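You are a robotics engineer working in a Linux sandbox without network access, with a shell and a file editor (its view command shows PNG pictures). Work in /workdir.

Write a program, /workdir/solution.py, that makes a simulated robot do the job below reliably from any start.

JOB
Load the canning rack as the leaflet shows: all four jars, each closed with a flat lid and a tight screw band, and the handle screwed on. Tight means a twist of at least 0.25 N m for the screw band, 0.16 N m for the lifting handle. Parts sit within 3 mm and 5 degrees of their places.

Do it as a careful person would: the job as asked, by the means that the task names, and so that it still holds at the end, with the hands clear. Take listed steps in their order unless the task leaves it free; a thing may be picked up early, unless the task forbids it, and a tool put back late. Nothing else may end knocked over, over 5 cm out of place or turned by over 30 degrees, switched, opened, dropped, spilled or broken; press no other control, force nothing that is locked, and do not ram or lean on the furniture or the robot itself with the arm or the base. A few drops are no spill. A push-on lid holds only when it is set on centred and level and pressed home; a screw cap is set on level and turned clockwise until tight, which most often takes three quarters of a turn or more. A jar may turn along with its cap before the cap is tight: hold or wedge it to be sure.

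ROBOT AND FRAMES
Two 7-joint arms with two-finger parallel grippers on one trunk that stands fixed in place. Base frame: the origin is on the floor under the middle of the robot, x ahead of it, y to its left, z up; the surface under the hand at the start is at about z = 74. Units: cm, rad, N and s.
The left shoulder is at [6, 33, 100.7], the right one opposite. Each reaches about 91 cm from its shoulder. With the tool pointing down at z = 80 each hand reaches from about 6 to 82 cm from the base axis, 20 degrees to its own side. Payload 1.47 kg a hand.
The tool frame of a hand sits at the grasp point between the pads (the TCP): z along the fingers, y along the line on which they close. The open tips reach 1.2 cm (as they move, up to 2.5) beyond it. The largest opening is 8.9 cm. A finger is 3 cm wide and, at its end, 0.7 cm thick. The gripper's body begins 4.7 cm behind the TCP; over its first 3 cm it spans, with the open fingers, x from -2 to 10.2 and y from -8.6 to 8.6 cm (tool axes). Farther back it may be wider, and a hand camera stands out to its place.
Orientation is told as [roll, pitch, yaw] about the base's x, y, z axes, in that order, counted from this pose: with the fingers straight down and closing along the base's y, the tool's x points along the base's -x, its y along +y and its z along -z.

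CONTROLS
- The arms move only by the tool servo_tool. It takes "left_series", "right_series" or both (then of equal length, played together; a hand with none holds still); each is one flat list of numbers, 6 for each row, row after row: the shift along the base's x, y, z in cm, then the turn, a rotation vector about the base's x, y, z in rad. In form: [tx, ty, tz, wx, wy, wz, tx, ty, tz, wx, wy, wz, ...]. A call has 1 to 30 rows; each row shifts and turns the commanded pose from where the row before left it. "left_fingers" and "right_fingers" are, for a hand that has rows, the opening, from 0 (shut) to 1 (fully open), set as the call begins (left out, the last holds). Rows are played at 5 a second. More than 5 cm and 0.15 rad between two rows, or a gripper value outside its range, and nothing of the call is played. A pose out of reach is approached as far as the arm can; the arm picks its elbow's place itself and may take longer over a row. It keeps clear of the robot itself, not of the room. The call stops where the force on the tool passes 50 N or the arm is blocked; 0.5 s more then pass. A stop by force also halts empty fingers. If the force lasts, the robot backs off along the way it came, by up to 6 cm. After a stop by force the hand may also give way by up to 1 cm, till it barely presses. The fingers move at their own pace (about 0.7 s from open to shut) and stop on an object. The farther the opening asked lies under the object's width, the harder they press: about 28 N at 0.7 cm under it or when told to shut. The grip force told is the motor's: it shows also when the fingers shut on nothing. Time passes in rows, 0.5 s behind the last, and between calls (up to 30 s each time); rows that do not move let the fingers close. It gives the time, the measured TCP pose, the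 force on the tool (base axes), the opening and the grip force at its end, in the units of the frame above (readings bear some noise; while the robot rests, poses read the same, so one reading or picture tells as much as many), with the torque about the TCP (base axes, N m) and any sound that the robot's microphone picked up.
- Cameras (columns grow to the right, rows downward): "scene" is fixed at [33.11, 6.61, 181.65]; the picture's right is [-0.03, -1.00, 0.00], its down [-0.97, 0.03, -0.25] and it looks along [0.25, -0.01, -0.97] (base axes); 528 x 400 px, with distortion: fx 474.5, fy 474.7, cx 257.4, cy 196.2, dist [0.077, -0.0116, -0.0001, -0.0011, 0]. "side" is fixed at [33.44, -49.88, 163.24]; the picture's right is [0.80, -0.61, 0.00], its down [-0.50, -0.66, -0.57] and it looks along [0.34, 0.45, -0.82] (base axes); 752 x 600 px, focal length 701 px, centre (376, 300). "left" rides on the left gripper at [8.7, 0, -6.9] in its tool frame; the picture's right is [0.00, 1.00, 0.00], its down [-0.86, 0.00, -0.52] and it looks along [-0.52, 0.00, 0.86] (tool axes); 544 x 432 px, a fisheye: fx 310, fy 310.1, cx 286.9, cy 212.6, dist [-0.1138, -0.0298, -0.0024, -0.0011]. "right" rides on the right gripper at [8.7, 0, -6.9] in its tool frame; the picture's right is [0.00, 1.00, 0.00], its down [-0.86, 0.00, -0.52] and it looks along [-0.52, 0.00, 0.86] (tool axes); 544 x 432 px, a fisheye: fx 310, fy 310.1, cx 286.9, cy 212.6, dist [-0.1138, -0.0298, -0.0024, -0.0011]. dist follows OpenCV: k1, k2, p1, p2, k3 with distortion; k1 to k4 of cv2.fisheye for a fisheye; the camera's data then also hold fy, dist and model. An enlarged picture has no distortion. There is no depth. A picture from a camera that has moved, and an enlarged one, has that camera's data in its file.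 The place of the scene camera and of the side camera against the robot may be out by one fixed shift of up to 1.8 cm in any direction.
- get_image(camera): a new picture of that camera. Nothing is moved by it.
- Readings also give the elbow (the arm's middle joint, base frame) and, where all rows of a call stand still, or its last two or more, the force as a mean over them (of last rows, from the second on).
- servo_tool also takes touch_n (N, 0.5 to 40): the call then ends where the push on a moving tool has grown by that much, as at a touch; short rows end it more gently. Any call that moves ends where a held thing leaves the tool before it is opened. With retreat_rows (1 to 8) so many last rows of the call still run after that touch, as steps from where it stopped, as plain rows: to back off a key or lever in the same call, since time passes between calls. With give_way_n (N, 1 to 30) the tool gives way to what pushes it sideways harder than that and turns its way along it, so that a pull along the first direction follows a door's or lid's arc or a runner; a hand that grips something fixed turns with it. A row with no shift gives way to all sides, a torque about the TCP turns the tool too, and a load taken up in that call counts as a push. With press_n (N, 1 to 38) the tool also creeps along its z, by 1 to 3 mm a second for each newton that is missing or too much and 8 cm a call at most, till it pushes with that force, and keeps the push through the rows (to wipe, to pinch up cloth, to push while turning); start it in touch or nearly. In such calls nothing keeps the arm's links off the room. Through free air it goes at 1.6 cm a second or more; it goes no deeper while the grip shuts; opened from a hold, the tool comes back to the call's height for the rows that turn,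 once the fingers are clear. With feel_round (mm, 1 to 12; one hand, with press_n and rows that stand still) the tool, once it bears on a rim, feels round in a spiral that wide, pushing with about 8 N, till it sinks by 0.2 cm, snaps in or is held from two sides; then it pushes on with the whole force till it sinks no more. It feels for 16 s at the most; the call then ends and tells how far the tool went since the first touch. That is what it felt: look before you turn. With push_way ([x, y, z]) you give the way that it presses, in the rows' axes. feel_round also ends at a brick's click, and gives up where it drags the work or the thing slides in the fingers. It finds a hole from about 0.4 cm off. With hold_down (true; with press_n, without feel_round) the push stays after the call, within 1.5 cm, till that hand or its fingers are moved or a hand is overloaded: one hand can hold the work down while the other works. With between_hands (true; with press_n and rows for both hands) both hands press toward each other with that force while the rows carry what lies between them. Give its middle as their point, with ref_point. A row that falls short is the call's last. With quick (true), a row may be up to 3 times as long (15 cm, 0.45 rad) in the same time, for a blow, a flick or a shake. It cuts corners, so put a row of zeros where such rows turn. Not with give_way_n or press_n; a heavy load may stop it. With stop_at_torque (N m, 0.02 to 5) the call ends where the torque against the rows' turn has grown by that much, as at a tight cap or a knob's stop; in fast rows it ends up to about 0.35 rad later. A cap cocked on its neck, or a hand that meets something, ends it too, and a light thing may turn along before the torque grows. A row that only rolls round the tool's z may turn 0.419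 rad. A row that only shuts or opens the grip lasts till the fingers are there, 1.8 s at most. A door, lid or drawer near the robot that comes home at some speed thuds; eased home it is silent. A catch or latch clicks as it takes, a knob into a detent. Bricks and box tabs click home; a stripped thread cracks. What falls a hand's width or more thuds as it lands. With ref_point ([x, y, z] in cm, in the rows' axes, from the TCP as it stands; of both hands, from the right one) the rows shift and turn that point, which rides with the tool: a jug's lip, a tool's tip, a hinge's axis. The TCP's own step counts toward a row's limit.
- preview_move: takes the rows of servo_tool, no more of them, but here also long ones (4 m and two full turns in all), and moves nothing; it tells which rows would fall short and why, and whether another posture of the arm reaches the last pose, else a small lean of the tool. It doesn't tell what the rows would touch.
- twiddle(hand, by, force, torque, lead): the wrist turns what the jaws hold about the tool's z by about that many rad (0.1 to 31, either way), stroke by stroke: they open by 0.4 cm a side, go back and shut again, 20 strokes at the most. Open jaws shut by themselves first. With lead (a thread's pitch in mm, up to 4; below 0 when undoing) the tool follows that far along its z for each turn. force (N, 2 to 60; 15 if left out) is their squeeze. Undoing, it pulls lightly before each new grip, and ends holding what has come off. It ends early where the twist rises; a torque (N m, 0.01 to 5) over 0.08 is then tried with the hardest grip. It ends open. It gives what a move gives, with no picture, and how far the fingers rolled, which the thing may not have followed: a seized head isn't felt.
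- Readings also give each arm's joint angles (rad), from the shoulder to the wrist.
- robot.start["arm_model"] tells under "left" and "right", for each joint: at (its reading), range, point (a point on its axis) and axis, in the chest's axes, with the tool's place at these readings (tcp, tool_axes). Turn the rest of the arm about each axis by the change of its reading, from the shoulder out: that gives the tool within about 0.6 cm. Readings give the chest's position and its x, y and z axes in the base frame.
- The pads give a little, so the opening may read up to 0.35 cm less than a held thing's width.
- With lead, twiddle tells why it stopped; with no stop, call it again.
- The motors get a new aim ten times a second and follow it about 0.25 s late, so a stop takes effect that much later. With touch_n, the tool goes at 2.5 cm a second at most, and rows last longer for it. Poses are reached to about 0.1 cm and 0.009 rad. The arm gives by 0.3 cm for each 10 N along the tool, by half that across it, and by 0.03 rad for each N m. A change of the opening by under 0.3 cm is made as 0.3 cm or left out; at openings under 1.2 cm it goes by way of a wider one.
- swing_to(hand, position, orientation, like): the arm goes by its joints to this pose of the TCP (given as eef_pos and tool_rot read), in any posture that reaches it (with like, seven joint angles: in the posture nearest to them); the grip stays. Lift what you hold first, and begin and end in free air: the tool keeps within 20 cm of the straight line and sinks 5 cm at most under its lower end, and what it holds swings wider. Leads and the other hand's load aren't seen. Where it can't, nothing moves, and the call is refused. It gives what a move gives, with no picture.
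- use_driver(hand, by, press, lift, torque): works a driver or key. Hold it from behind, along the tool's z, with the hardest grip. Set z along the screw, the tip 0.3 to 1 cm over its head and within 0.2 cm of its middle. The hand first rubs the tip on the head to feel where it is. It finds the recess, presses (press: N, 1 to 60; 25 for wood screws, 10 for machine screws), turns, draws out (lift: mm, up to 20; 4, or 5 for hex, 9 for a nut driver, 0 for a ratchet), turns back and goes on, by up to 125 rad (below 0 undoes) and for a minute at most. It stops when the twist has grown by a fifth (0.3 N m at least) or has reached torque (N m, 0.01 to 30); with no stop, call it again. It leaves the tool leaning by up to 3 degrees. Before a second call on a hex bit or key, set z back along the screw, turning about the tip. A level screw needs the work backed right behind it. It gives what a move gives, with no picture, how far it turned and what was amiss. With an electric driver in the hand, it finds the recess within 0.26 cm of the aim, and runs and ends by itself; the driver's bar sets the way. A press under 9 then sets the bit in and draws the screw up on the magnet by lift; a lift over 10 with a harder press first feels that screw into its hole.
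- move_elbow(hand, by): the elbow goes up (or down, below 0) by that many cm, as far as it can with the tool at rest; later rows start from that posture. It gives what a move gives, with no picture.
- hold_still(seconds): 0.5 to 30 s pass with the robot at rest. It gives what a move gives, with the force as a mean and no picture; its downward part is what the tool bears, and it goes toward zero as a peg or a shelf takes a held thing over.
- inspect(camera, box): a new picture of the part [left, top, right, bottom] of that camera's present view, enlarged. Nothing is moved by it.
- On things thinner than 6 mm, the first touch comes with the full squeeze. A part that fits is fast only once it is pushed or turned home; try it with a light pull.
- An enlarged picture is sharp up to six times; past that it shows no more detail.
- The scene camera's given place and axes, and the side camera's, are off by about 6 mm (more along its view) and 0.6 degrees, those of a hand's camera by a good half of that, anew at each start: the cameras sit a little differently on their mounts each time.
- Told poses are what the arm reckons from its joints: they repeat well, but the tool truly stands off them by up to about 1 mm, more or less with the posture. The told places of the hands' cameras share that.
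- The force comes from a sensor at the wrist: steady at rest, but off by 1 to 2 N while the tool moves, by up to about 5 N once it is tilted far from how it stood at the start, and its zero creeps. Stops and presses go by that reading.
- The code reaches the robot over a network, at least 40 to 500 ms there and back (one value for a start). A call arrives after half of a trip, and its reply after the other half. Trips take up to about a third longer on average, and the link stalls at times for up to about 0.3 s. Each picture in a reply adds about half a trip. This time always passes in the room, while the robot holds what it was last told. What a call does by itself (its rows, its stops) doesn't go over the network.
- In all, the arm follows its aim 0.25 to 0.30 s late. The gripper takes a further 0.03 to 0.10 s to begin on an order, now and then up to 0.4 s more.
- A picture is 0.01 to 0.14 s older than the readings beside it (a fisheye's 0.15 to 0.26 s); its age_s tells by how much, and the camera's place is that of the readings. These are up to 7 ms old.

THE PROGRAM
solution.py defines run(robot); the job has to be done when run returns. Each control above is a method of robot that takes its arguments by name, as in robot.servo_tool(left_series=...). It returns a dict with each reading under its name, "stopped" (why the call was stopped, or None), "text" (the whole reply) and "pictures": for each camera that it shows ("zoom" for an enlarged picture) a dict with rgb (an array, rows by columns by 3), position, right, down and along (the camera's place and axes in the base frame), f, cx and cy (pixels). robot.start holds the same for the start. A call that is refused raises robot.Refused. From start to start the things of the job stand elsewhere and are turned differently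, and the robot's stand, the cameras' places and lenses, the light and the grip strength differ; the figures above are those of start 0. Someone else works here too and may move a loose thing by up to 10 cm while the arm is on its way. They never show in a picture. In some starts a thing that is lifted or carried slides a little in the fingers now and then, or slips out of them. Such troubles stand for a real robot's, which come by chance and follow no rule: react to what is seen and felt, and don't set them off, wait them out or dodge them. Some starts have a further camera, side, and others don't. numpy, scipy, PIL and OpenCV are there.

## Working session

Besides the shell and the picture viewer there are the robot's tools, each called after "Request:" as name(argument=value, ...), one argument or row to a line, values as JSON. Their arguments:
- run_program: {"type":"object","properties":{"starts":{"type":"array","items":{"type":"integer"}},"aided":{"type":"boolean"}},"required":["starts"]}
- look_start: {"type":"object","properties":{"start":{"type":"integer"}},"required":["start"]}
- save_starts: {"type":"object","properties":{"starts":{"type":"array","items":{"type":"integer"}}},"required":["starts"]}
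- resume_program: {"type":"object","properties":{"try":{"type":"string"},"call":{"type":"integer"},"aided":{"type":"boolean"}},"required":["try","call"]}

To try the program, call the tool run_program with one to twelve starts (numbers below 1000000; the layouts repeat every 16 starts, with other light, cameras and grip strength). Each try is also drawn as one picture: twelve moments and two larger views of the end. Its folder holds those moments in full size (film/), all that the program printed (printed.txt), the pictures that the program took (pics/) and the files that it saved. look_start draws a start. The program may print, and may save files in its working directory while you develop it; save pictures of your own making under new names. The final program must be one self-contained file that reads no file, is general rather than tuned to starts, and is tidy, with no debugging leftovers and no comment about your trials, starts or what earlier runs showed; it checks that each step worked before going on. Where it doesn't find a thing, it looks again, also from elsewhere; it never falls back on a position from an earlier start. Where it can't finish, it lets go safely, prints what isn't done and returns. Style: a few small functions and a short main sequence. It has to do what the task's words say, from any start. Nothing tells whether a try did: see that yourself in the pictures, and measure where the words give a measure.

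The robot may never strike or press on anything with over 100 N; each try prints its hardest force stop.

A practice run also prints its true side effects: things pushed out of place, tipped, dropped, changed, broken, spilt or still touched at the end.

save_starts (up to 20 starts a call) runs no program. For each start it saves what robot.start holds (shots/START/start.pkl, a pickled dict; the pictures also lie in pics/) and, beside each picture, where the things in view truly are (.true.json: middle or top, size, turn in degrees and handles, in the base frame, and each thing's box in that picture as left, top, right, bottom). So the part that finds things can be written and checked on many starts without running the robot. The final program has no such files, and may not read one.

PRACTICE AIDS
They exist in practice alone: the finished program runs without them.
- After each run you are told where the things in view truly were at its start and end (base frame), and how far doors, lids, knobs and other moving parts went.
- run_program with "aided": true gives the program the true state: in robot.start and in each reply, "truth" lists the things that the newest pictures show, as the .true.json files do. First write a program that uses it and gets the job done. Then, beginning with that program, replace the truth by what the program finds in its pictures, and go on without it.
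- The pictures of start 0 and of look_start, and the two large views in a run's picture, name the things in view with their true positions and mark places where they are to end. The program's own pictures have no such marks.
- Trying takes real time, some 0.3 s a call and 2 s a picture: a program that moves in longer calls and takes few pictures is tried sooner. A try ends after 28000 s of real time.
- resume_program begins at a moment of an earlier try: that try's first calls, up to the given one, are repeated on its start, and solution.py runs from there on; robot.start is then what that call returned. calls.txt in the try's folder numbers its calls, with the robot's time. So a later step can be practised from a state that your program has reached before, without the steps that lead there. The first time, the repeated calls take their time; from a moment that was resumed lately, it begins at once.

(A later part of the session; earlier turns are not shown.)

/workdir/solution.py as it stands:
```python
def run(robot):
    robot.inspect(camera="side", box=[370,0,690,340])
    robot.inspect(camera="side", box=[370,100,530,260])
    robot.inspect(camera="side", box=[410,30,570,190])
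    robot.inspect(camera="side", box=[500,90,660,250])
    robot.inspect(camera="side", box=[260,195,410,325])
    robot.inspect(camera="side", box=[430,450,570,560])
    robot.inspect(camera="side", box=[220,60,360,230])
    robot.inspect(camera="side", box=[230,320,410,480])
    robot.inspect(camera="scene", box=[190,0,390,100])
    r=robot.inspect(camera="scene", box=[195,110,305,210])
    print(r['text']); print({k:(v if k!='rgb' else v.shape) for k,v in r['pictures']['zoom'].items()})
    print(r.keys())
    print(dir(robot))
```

View /workdir/v/m_scene0.png

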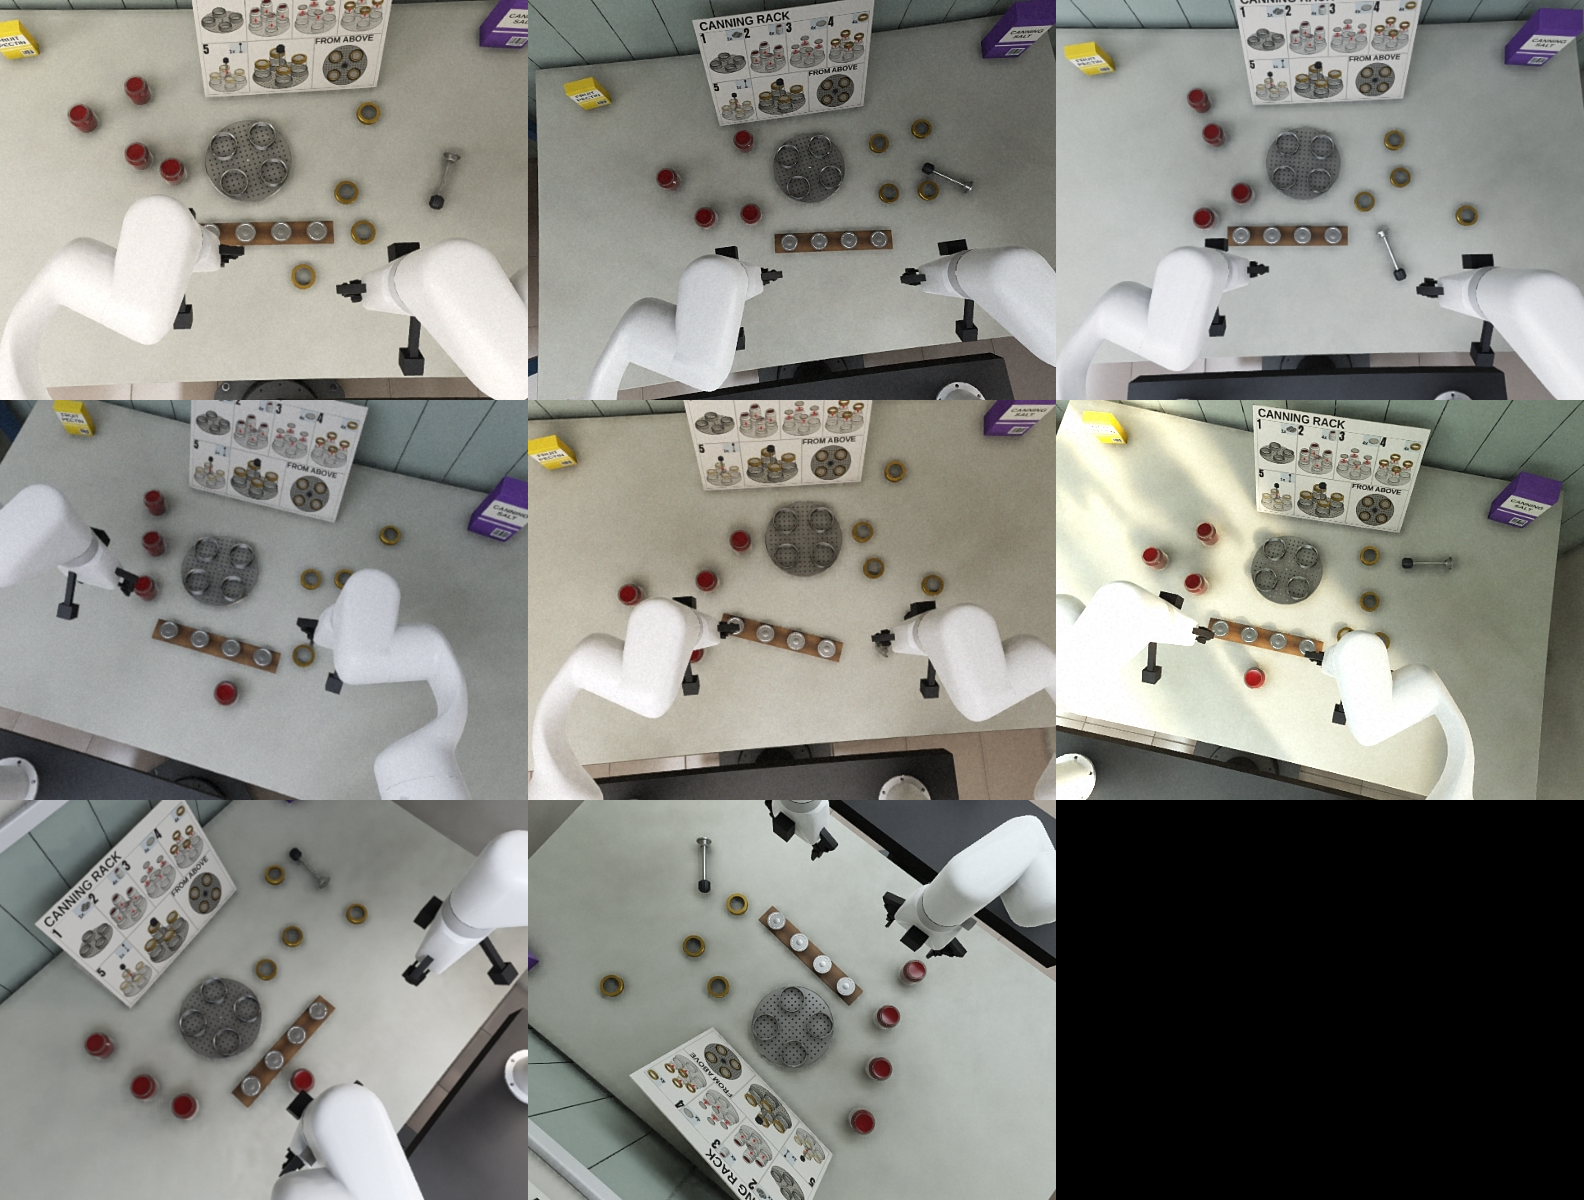

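View /workdir/v/m_scene1.png

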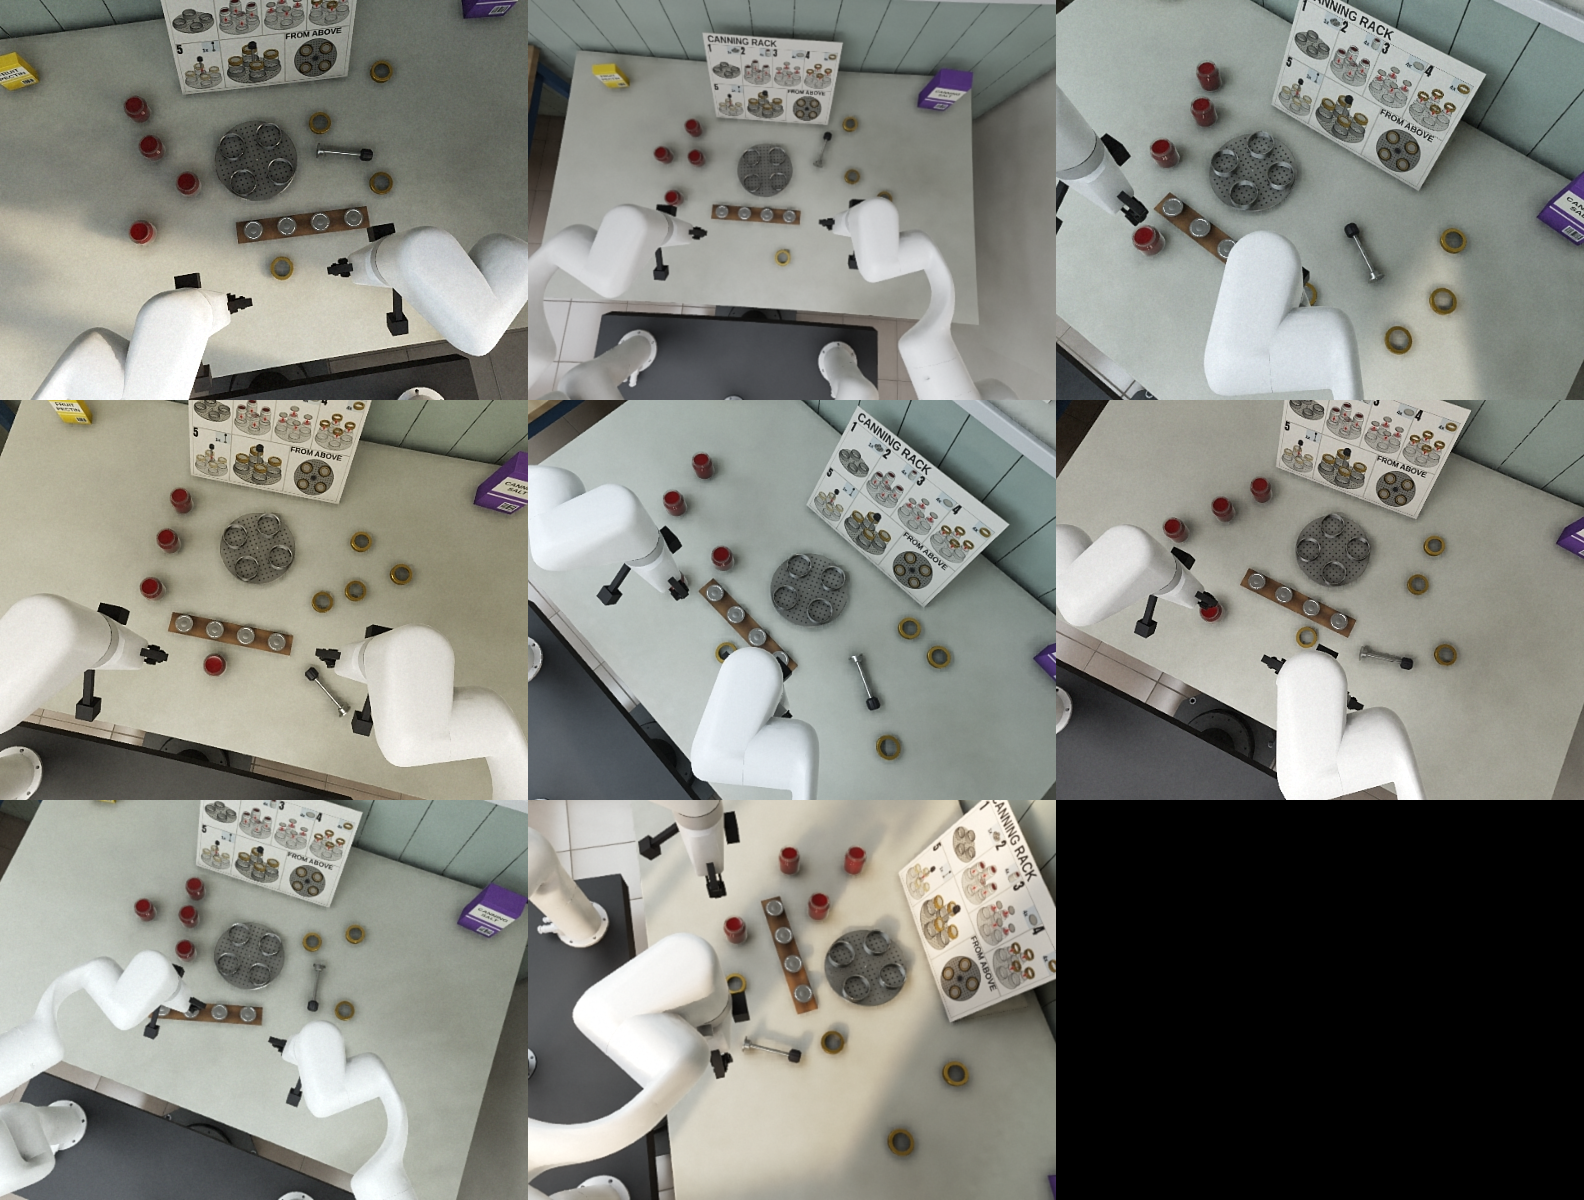

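```bash
cd /workdir; ls -R runs/002_start0; cat runs/002_start0/calls.txt
```

```text
runs/002_start0:
calls.txt
film
film.png
pics
printed.txt
solution.py

runs/002_start0/film:
00_0s.png
01_0s.png
02_0s.png
03_0s.png
04_0s.png
05_0s.png
06_3s.png
07_3s.png
08_3s.png
09_3s.png
10_3s.png
11_3s.png

runs/002_start0/pics:
000_left.json
000_left.png
000_right.json
000_right.png
000_scene.json
000_scene.png
000_side.json
000_side.png
001_zoom.json
001_zoom.png
002_zoom.json
002_zoom.png
003_zoom.json
003_zoom.png
004_zoom.json
004_zoom.png
005_zoom.json
005_zoom.png
006_zoom.json
006_zoom.png
007_zoom.json
007_zoom.png
008_zoom.json
008_zoom.png
009_zoom.json
009_zoom.png
010_zoom.json
010_zoom.png
1 0.1 s inspect
2 0.5 s inspect
3 0.8 s inspect
4 1.1 s inspect
5 1.4 s inspect
6 1.8 s inspect
7 2.1 s inspect
8 2.4 s inspect
9 2.8 s inspect
10 3.1 s inspect
```

View /workdir/runs/002_start0/pics/001_zoom.png

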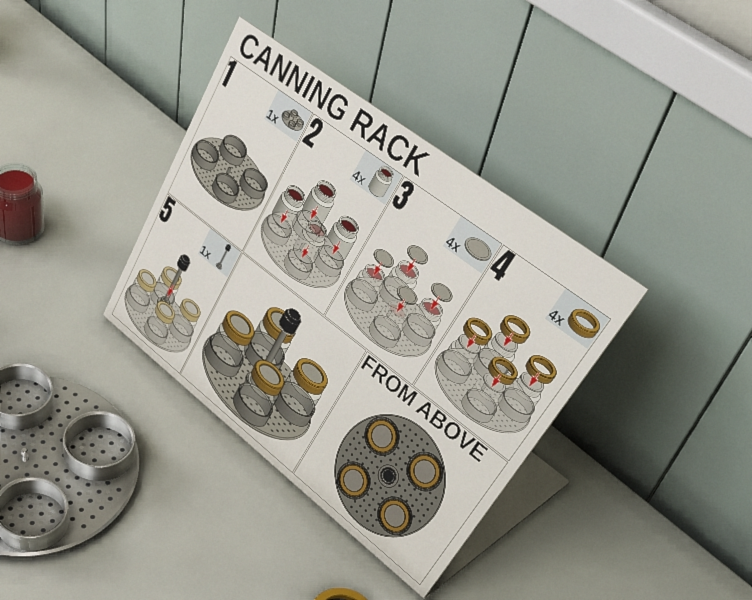

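View /workdir/runs/002_start0/pics/009_zoom.png

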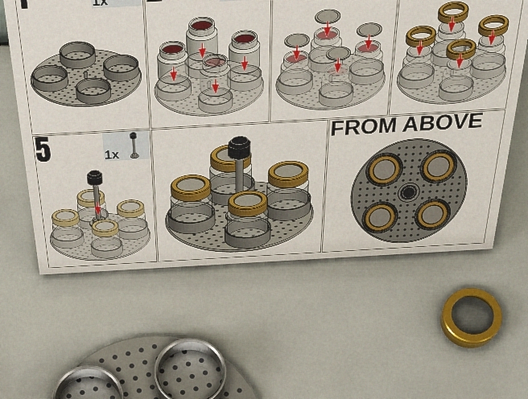

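View /workdir/runs/002_start0/pics/005_zoom.png

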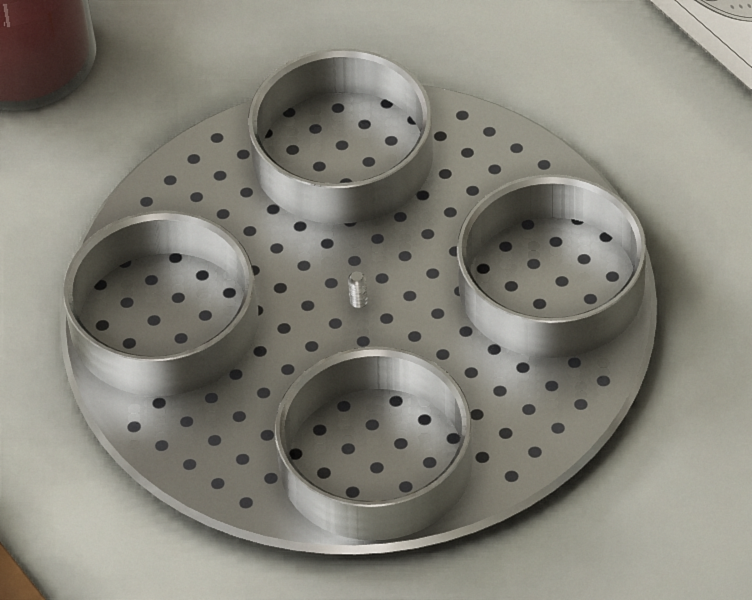

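View /workdir/runs/002_start0/pics/006_zoom.png

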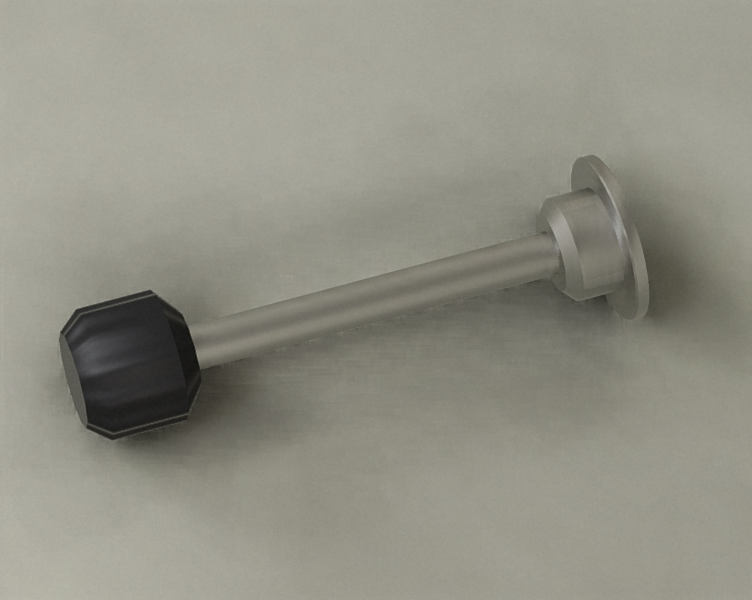

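View /workdir/runs/002_start0/pics/007_zoom.png

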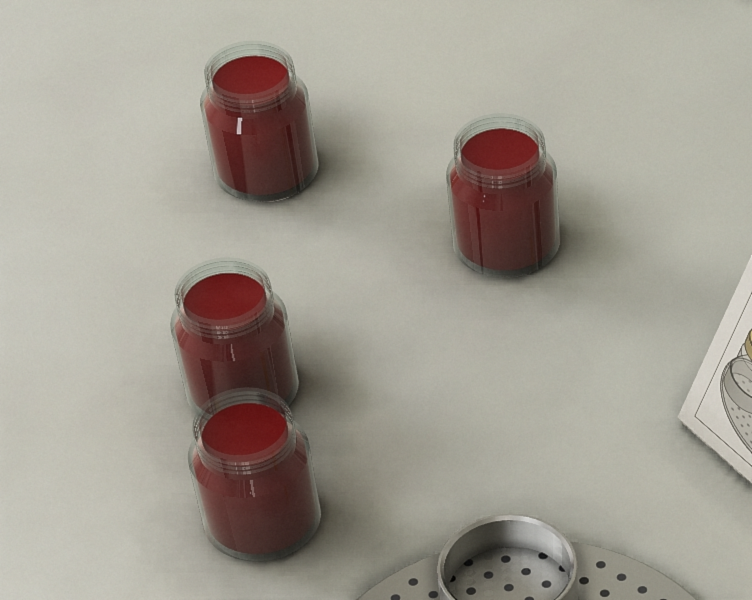

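View /workdir/runs/002_start0/pics/008_zoom.png

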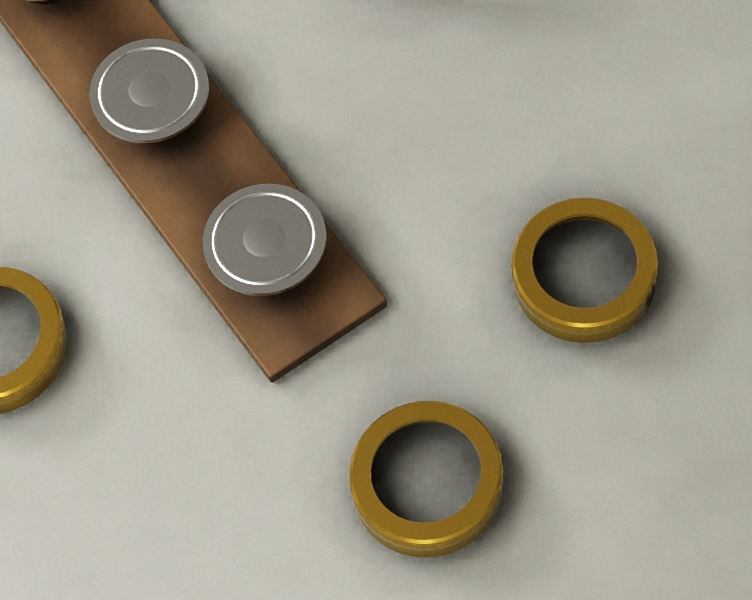

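```bash
cd /workdir; mkdir -p dev; cat > dev/base.py <<'E'
import numpy as np, cv2, pickle, time
from scipy.spatial.transform import Rotation as Rot
np.set_printoptions(precision=3, suppress=True, linewidth=200)
R0=np.diag([-1.,1,-1])
SH={'left':np.array([6,33,100.7]),'right':np.array([6,-33,100.7])}
def rz(a): return Rot.from_rotvec([0,0,a]).as_matrix()
def ry(a): return Rot.from_rotvec([0,a,0]).as_matrix()
def att(head,tilt):
    "camera on the far side (head direction), fingers leaning toward head by tilt"
    return rz(head)@ry(-tilt)@rz(np.pi)@R0
def head_to(h,p): return np.arctan2(p[1]-SH[h][1],p[0]-SH[h][0])
class Bot:
    def __init__(s,robot):
        s.r=robot; s.st=dict(robot.start); s.truth=robot.start.get('truth')
    def call(s,name,**k):
        r=getattr(s.r,name)(**k); s.st.update(r)
        if r.get('truth'): s.truth=r['truth']
        return r
    def pose(s,h):
        return np.array(s.st[h+'_eef_pos']), Rot.from_euler('xyz',s.st[h+'_tool_rot']).as_matrix()@R0
    def show(s,h,tag=''):
        t=s.st; print(tag,'t',t['t'],h,t[h+'_eef_pos'],t[h+'_tool_rot'],'F',t[h+'_ft_force'],'T',t[h+'_wrist_torque'],'gap',t[h+'_finger_gap'],t[h+'_grip_force'],'q',t[h+'_joint angles'],'stop',t['stopped'])
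    def rows(s,h,rows,fingers=None,**k):
        a={h+'_series':[float(x) for x in np.ravel(rows)]}
        if fingers is not None: a[h+'_fingers']=float(np.clip(fingers/8.9,0,1))
        return s.call('servo_tool',**a,**k)
    def go(s,h,p,R=None,step=4.,turn=.12,fingers=None,**k):
        p0,Ra=s.pose(h); R=Ra if R is None else R
        d=np.array(p)-p0; w=Rot.from_matrix(R@Ra.T).as_rotvec()
        n=int(max(1,np.ceil(np.linalg.norm(d)/step),np.ceil(np.linalg.norm(w)/turn)))
        row=np.r_[d,w]/n
        while n>0:
            r=s.rows(h,[row]*min(n,30),fingers,**k); n-=30
            if r['stopped']: break
        return r
    def grip(s,h,gap): return s.rows(h,[np.zeros(6)],gap)
    def pic(s,c): return s.call('get_image',camera=c)['pictures'][c]
    def things(s,name): return [t for t in s.truth if t['name']==name]
    def tell(s,*names):
        T=s.truth['things'] if isinstance(s.truth,dict) else s.truth
        for t in T:
            if any(n in t['name'] for n in names): print('   ',{k:v for k,v in t.items() if k not in('box','size')})
E
cat > dev/e1.py <<'E'
def run(robot):
    b=Bot(robot); h='left'
    print(b.truth)
    r=b.go(h,[45,25,104]); print(r['text']); print(r.keys(), r['pictures'].keys())
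    p,R=b.pose(h)
    w=np.array([0,0,np.pi])
    for sg in (1,-1):
        print(robot.preview_move(left_series=[0,0,0,0,0,sg*3.0])['text'])
    print(robot.preview_move(left_series=[10,0,-20,0,0,0]+[2,0,0,0,0,0]*15)['text'])
    t0=time.time()
    r=b.call('swing_to',hand=h,position=[55,15,98],orientation=[0,0,3.0]); print(r['text'])
    b.pic(h)
    b.go(h,[62,8,90],att(0,0)); b.show(h); b.pic(h)
    b.go(h,[66,8,85],att(0,0.4)); b.show(h); b.pic(h)
    r=b.call('inspect',camera=h,box=[140,100,440,340]); print(r['text'],{k:v for k,v in r['pictures']['zoom'].items() if k!='rgb'})
    for g in (6,4,2,0):
        b.grip(h,g); b.show(h); b.pic(h)
    b.pic('side')
    print(time.time()-t0)
E
cat dev/base.py dev/e1.py > solution.py
```

```text
(no output)
```

Request:
run_program(
  starts=[0],
  aided=true,
)

```text
start 0: the program ran to its end; ended at 19 s after 20 calls; force stops 0; side effects: none; picture: runs/003_start0/film.png
truly, at the start (base frame, cm): canning rack middle [69.5, 8.1, 75.4], turned 105.0 degrees; canning jar middle [70.3, 33.3, 77.3], turned -16.0 degrees; flat lid middle [52.0, 17.0, 76.2], turned -90.0 degrees; canning jar middle [66.4, 25.3, 77.3], turned -177.0 degrees; flat lid middle [52.0, 9.0, 76.2], turned -90.0 degrees; canning jar middle [79.8, 46.5, 77.3], turned 151.0 degrees; flat lid middle [52.0, 1.0, 76.2], turned -90.0 degrees; canning jar middle [86.8, 34.0, 77.3], turned 166.0 degrees; flat lid middle [52.0, -7.0, 76.2], turned -90.0 degrees; screw band middle [61.1, -14.5, 74.7], turned -176.0 degrees; screw band middle [80.7, -21.1, 74.7], turned -177.0 degrees; screw band middle [42.1, -3.6, 74.7], turned 98.0 degrees; screw band middle [51.7, -17.6, 74.7], turned 9.0 degrees; lifting handle middle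 [63.0, -36.6, 75.7], turned 157.0 degrees; lid stand middle [52.0, 5.0, 75.0], turned -90.0 degrees
truly, at the end (base frame, cm): canning rack middle [69.5, 8.1, 75.4], turned 105.0 degrees; canning jar middle [70.3, 33.3, 77.3], turned -16.0 degrees; flat lid middle [52.0, 17.0, 76.2], turned -90.0 degrees; canning jar middle [66.4, 25.3, 77.3], turned -177.0 degrees; flat lid middle [52.0, 9.0, 76.2], turned -90.0 degrees; canning jar middle [79.8, 46.5, 77.3], turned 151.0 degrees; flat lid middle [52.0, 1.0, 76.2], turned -90.0 degrees; canning jar middle [86.8, 34.0, 77.3], turned 166.0 degrees; flat lid middle [52.0, -7.0, 76.2], turned -90.0 degrees; screw band middle [61.1, -14.5, 74.7], turned -176.0 degrees; screw band middle [80.7, -21.1, 74.7], turned -177.0 degrees; screw band middle [42.1, -3.6, 74.7], turned 98.0 degrees; screw band middle [51.7, -17.6, 74.7], turned 9.0 degrees; lifting handle middle [63.0, -36.6, 75.7], turned 157.0 degrees; lid stand middle [52.0, 5.0, 75.0], turned -90.0 degrees; leaflet middle [96.5, -2.3, 87.3], turned -88.0 degrees
 turn about the tool's z of", 'chest position', 'chest axes', 'truth', 'pictures']) dict_keys([])
every row is in reach
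left hand would fall short: row 1 (row 1: the arm would meet the robot's body; short by 0.0 cm and 1.71 rad; another posture of the arm reaches the last pose)
left hand would fall short: row 13, 14, 15, 16 (row 13: joint 7 at its end (1 is at the shoulder); short by 1.4 cm and 0.0 rad; no clear posture reaches the last pose from here)
t: 6.3
left_eef_pos: [54.95, 15.01, 97.96]
left_tool_rot: [0.0, -0.002, 2.998]
left_ft_force: [-0.2, -0.2, -0.2]
left_wrist_torque: [0.03, -0.01, 0.0]
left_finger_gap: 8.88
left_grip_force: 0.0
left_joint angles: [0.531, 0.169, -0.192, 1.801, 0.035, 1.175, 0.185]
left_elbow: [15.09, 28.8, 128.71]
right_eef_pos: [36.98, -12.86, 108.38]
right_tool_rot: [0.002, -0.002, 0.002]
right_ft_force: [0.2, 0.0, 0.2]
right_wrist_torque: [-0.02, 0.03, 0.0]
right_finger_gap: 8.88
right_grip_force: 0.0
right_joint angles: [1.056, -0.403, -0.38, 2.07, -0.148, 1.449, -2.423]
right_elbow: [4.19, -40.09, 129.59]
chest position: [0.01, 0.0, 100.69]
chest axes: [[1.0, 0.0, 0.0], [0.0, 1.0, 0.0], [0.0, 0.0, 1.0]]
 t 8.9 left [61.99, 8.01, 90.1] [-0.002, 0.003, -3.14] F [0.0, 0.0, 0.1] T [-0.01, 0.0, 0.0] gap 8.88 0.0 q [0.548, 0.546, -0.166, 1.492, 0.093, 1.11, 0.367] stop None
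 t 11.7 left [66.02, 7.96, 85.02] [0.003, 0.396, -3.138] F [-0.2, 0.0, -0.2] T [-0.03, -0.07, -0.01] gap 8.88 0.0 q [0.663, 0.539, -0.267, 1.815, -0.075, 0.445, 0.522] stop None
1.44 times; it has an f, cx and cy of its own {'position': array([71.42,  8.04, 94.7 ]), 'right': array([ 0.002, -1.   ,  0.002]), 'down': array([-0.989, -0.001,  0.148]), 'along': array([-0.148, -0.002, -0.989]), 'f': 446.7, 'cx': 264.1, 'cy': 255.5, 'age_s': 0.247}
 t 13.7 left [66.03, 7.97, 85.01] [0.003, 0.396, -3.138] F [-0.2, -0.1, -0.2] T [-0.01, -0.07, -0.01] gap 6.0 0.1 q [0.663, 0.539, -0.267, 1.815, -0.075, 0.445, 0.522] stop None
 t 15.2 left [66.03, 7.98, 85.01] [0.003, 0.396, -3.138] F [-0.2, -0.1, -0.2] T [-0.01, -0.07, 0.0] gap 4.0 0.1 q [0.663, 0.539, -0.267, 1.815, -0.075, 0.445, 0.522] stop None
 t 16.7 left [66.03, 7.98, 85.01] [0.003, 0.396, -3.138] F [-0.2, 0.0, -0.2] T [-0.03, -0.07, -0.02] gap 2.0 0.2 q [0.663, 0.539, -0.267, 1.815, -0.075, 0.445, 0.522] stop None
 t 18.4 left [66.03, 7.97, 85.01] [0.003, 0.396, -3.138] F [-0.2, -0.1, -0.1] T [-0.01, -0.07, -0.02] gap 0.0 22.6 q [0.663, 0.539, -0.267, 1.815, -0.075, 0.445, 0.522] stop None
11.477873802185059
```

```bash
cd /workdir; d=$(ls -d runs/* | tail -1); cat $d/printed.txt | cut -c1-600; ls $d/pics; cat $d/calls.txt
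```

```text
[{'name': 'canning rack', 'centre': [69.5, 8.1, 75.4], 'size': [20.4, 20.4, 2.9], 'yaw': 105.0, 'tilt': 0, 'foot_top_z': [74.0, 76.9]}, {'name': 'canning jar', 'centre': [70.3, 33.3, 77.3], 'size': [5.6, 5.6, 6.6], 'yaw': -16.0, 'tilt': 0, 'foot_top_z': [74.0, 80.6]}, {'name': 'flat lid', 'centre': [52.0, 17.0, 76.2], 'size': [4.5, 4.5, 0.4], 'yaw': -90.0, 'tilt': 0, 'foot_top_z': [76.0, 76.4]}, {'name': 'canning jar', 'centre': [66.4, 25.3, 77.3], 'size': [5.6, 5.6, 6.6], 'yaw': -177.0, 'tilt': 0, 'foot_top_z': [74.0, 80.6]}, {'name': 'flat lid', 'centre': [52.0, 9.0, 76.2], 'size': [4.5, 4.5
t: 1.3
left_eef_pos: [44.95, 25.05, 104.0]
left_tool_rot: [0.002, -0.002, 0.002]
left_ft_force: [-0.1, -0.2, 0.0]
left_wrist_torque: [0.02, -0.01, 0.0]
left_finger_gap: 8.88
left_grip_force: 0.0
left_joint angles: [0.618, -0.298, -0.361, 2.115, -0.11, 1.307, -2.841]
left_elbow: [3.91, 36.8, 130.21]
right_eef_pos: [36.98, -12.86, 108.38]
right_tool_rot: [0.002, -0.002, 0.002]
right_ft_force: [-0.1, 0.0, 0.1]
right_wrist_torque: [-0.01, -0.01, 0.01]
right_finger_gap: 8.88
right_grip_force: 0.0
right_joint angles: [1.056, -0.405, -0.382, 2.07, -0.148, 1.449, -2.423]
right_elbow: [4.19, -40.09, 129.59]
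left joints allow a turn about the tool's z of: [0.175, -6.109]
chest position: [0.01, -0.01, 100.69]
chest axes: [[1.0, 0.0, 0.0], [0.0, 1.0, 0.0001], [0.0, -0.0001, 1.0]]
dict_keys(['stopped', 'text', 't', 'left_eef_pos', 'left_tool_rot', 'left_ft_force', 'left_wrist_torque', 'left_finger_gap', 'left_grip_force', 'left_joint angles', 'left_elbow', 'right_eef_pos', 'right_tool_rot', 'right_ft_force', 'right_wrist_torque', 'right_finger_gap', 'right_grip_force', 'right_joint angles', 'right_elbow', "left joints allow a turn about the tool's z of", 'chest position', 'chest axes', 'truth', 'pictures']) dict_keys([])
every row is in reach
left hand would fall short: row 1 (row 1: the arm would meet the robot's body; short by 0.0 cm and 1.71 rad; another posture of the arm reaches the last pose)
left hand would fall short: row 13, 14, 15, 16 (row 13: joint 7 at its end (1 is at the shoulder); short by 1.4 cm and 0.0 rad; no clear posture reaches the last pose from here)
t: 6.3
left_eef_pos: [54.95, 15.01, 97.96]
left_tool_rot: [0.0, -0.002, 2.998]
left_ft_force: [-0.2, -0.2, -0.2]
left_wrist_torque: [0.03, -0.01, 0.0]
left_finger_gap: 8.88
left_grip_force: 0.0
left_joint angles: [0.531, 0.169, -0.192, 1.801, 0.035, 1.175, 0.185]
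left_elbow: [15.09, 28.8, 128.71]
right_eef_pos: [36.98, -12.86, 108.38]
right_tool_rot: [0.002, -0.002, 0.002]
right_ft_force: [0.2, 0.0, 0.2]
right_wrist_torque: [-0.02, 0.03, 0.0]
right_finger_gap: 8.88
right_grip_force: 0.0
right_joint angles: [1.056, -0.403, -0.38, 2.07, -0.148, 1.449, -2.423]
right_elbow: [4.19, -40.09, 129.59]
chest position: [0.01, 0.0, 100.69]
chest axes: [[1.0, 0.0, 0.0], [0.0, 1.0, 0.0], [0.0, 0.0, 1.0]]
 t 8.9 left [61.99, 8.01, 90.1] [-0.002, 0.003, -3.14] F [0.0, 0.0, 0.1] T [-0.01, 0.0, 0.0] gap 8.88 0.0 q [0.548, 0.546, -0.166, 1.492, 0.093, 1.11, 0.367] stop None
 t 11.7 left [66.02, 7.96, 85.02] [0.003, 0.396, -3.138] F [-0.2, 0.0, -0.2] T [-0.03, -0.07, -0.01] gap 8.88 0.0 q [0.663, 0.539, -0.267, 1.815, -0.075, 0.445, 0.522] stop None
1.44 times; it has an f, cx and cy of its own {'position': array([71.42,  8.04, 94.7 ]), 'right': array([ 0.002, -1.   ,  0.002]), 'down': array([-0.989, -0.001,  0.148]), 'along': array([-0.148, -0.002, -0.989]), 'f': 446.7, 'cx': 264.1, 'cy': 255.5, 'age_s': 0.247}
 t 13.7 left [66.03, 7.97, 85.01] [0.003, 0.396, -3.138] F [-0.2, -0.1, -0.2] T [-0.01, -0.07, -0.01] gap 6.0 0.1 q [0.663, 0.539, -0.267, 1.815, -0.075, 0.445, 0.522] stop None
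 t 15.2 left [66.03, 7.98, 85.01] [0.003, 0.396, -3.138] F [-0.2, -0.1, -0.2] T [-0.01, -0.07, 0.0] gap 4.0 0.1 q [0.663, 0.539, -0.267, 1.815, -0.075, 0.445, 0.522] stop None
 t 16.7 left [66.03, 7.98, 85.01] [0.003, 0.396, -3.138] F [-0.2, 0.0, -0.2] T [-0.03, -0.07, -0.02] gap 2.0 0.2 q [0.663, 0.539, -0.267, 1.815, -0.075, 0.445, 0.522] stop None
 t 18.4 left [66.03, 7.97, 85.01] [0.003, 0.396, -3.138] F [-0.2, -0.1, -0.1] T [-0.01, -0.07, -0.02] gap 0.0 22.6 q [0.663, 0.539, -0.267, 1.815, -0.075, 0.445, 0.522] stop None
11.477873802185059
000_left.json
000_left.png
000_right.json
000_right.png
000_scene.json
000_scene.png
000_side.json
000_side.png
007_left.json
007_left.png
009_left.json
009_left.png
012_left.json
012_left.png
013_zoom.json
013_zoom.png
015_left.json
015_left.png
017_left.json
017_left.png
019_left.json
019_left.png
022_left.json
022_left.png
023_side.json
023_side.png
1 1.3 s servo_tool
2 1.5 s preview_move
3 1.7 s preview_move
4 1.9 s preview_move
5 6.3 s swing_to
6 6.5 s get_image
7 8.9 s servo_tool
8 9.3 s get_image
9 11.7 s servo_tool
10 11.9 s get_image
11 12.2 s inspect
12 13.7 s servo_tool
13 13.9 s get_image
14 15.2 s servo_tool
15 15.4 s get_image
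16 16.7 s servo_tool
17 16.9 s get_image
18 18.4 s servo_tool
19 18.6 s get_image
20 18.9 s get_image
```

```bash
cd /workdir; cat > dev/mont.py <<'E'
import sys, cv2, numpy as np, glob
out,cols=sys.argv[1],int(sys.argv[2]); fs=sys.argv[3:]
sc=1.0
if fs[0].startswith('x'): sc=float(fs[0][1:]); fs=fs[1:]
W,H=int(544*sc),int(432*sc)
ims=[]
for f in fs:
    im=cv2.imread(f); k=min(W/im.shape[1],H/im.shape[0]); im=cv2.resize(im,None,fx=k,fy=k,interpolation=cv2.INTER_AREA if k<1 else cv2.INTER_CUBIC)
    c=np.zeros((H,W,3),np.uint8); c[:im.shape[0],:im.shape[1]]=im[:H,:W]
    cv2.putText(c,f.split('/')[-1][:-4],(3,14),0,.45,(0,255,255),1); ims.append(c)
while len(ims)%cols: ims.append(np.zeros_like(ims[0]))
cv2.imwrite(out,np.vstack([np.hstack(ims[i:i+cols]) for i in range(0,len(ims),cols)]))
E
python3 dev/mont.py v/a.png 3 $(ls runs/003_start0/pics/0{07,09,12,13,15,17,19,22,23}*.png)
```

```text
(no output)
```

View /workdir/v/a.png

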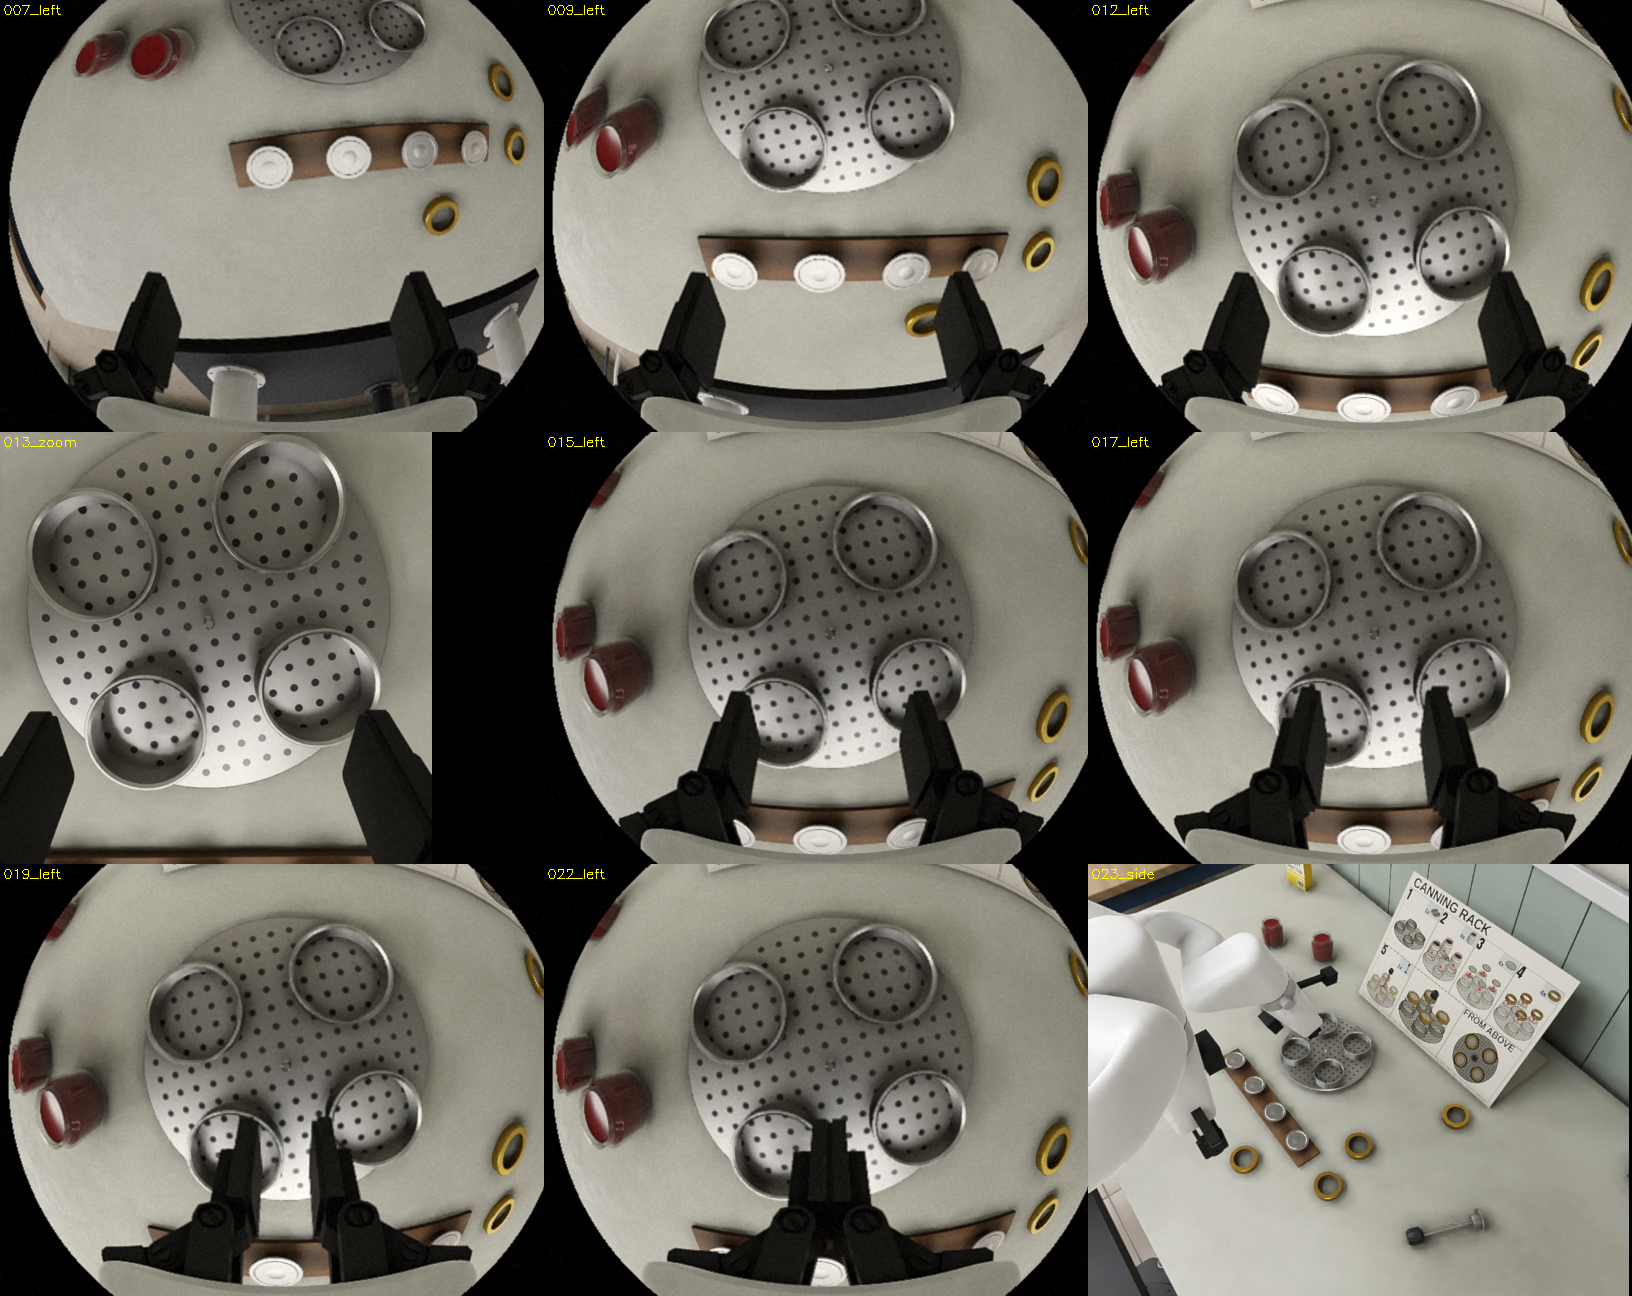

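```bash
cd /workdir; cat > dev/e2.py <<'E'
def slim(p): return {k:v for k,v in p.items()}
def run(robot):
    b=Bot(robot); h='left'; L=[]
    def snap(h,tag,box=None):
        p=b.pic(h) if box is None else b.call('inspect',camera=h,box=box)['pictures']['zoom']
        L.append(dict(tag=tag,hand=h,pic=p,pose=b.pose(h),truth=b.truth,q=b.st[h+'_joint angles'],gap=b.st[h+'_finger_gap']))
    b.call('swing_to',hand=h,position=[55,15,98],orientation=[0,0,3.0])
    C=np.array([69.5,8.1,74.4])
    def look(h,C,head,tilt,dist,roll=0):
        R=att(head,tilt)@rz(roll)
        cam=np.array([8.7,0,-6.9]); al=np.array([-.52,0,.86])
        b.go(h,C-R@(cam+al*dist),R); b.go(h,C-R@(cam+al*dist),R); b.show(h)
    for head,tilt,dist in [(-.4,.55,22),(-.4,.0,22),(-1.3,.3,22),(.6,.5,22),(-.4,.9,22)]:
        look(h,C,head,tilt,dist); snap(h,'rack'); snap(h,'rackz',[287-170,212-135,287+170,212+135])
    b.tell('leaf'); print([t for t in b.truth if 'leaf' in t['name'] or 'pect' in t['name'] or 'salt' in t['name']])
    look(h,np.array([66.4,25.3,78]),0,.5,20); snap(h,'jar');snap(h,'jarz',[287-80,212-64,287+80,212+64])
    look(h,np.array([66.4,25.3,78]),0,-.3,20); snap(h,'jar');snap(h,'jarz',[287-80,212-64,287+80,212+64])
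    look(h,np.array([52,17,76]),0,.3,18); snap(h,'lid');snap(h,'lidz',[287-80,212-64,287+80,212+64])
    look(h,np.array([52,17,76]),0,-.4,20); snap(h,'lid');snap(h,'lidz',[287-80,212-64,287+80,212+64])
    b.go(h,[45,35,100],att(0,0))
    h='right'
    b.call('swing_to',hand=h,position=[55,-25,98],orientation=[0,0,3.0])
    look(h,np.array([61.1,-14.5,75]),0,.3,18); snap(h,'band');snap(h,'bandz',[287-80,212-64,287+80,212+64])
    look(h,np.array([63,-36.6,75.7]),0,.5,22); snap(h,'handle');snap(h,'handlez',[287-130,212-104,287+130,212+104])
    look(h,np.array([69,-39.1,75.7]),-.4,-.4,20); snap(h,'handle');snap(h,'handlez',[287-60,212-48,287+60,212+48])
    pickle.dump(L,open('views.pkl','wb'))
E
cat dev/base.py dev/e2.py > solution.py
```

```text
(no output)
```

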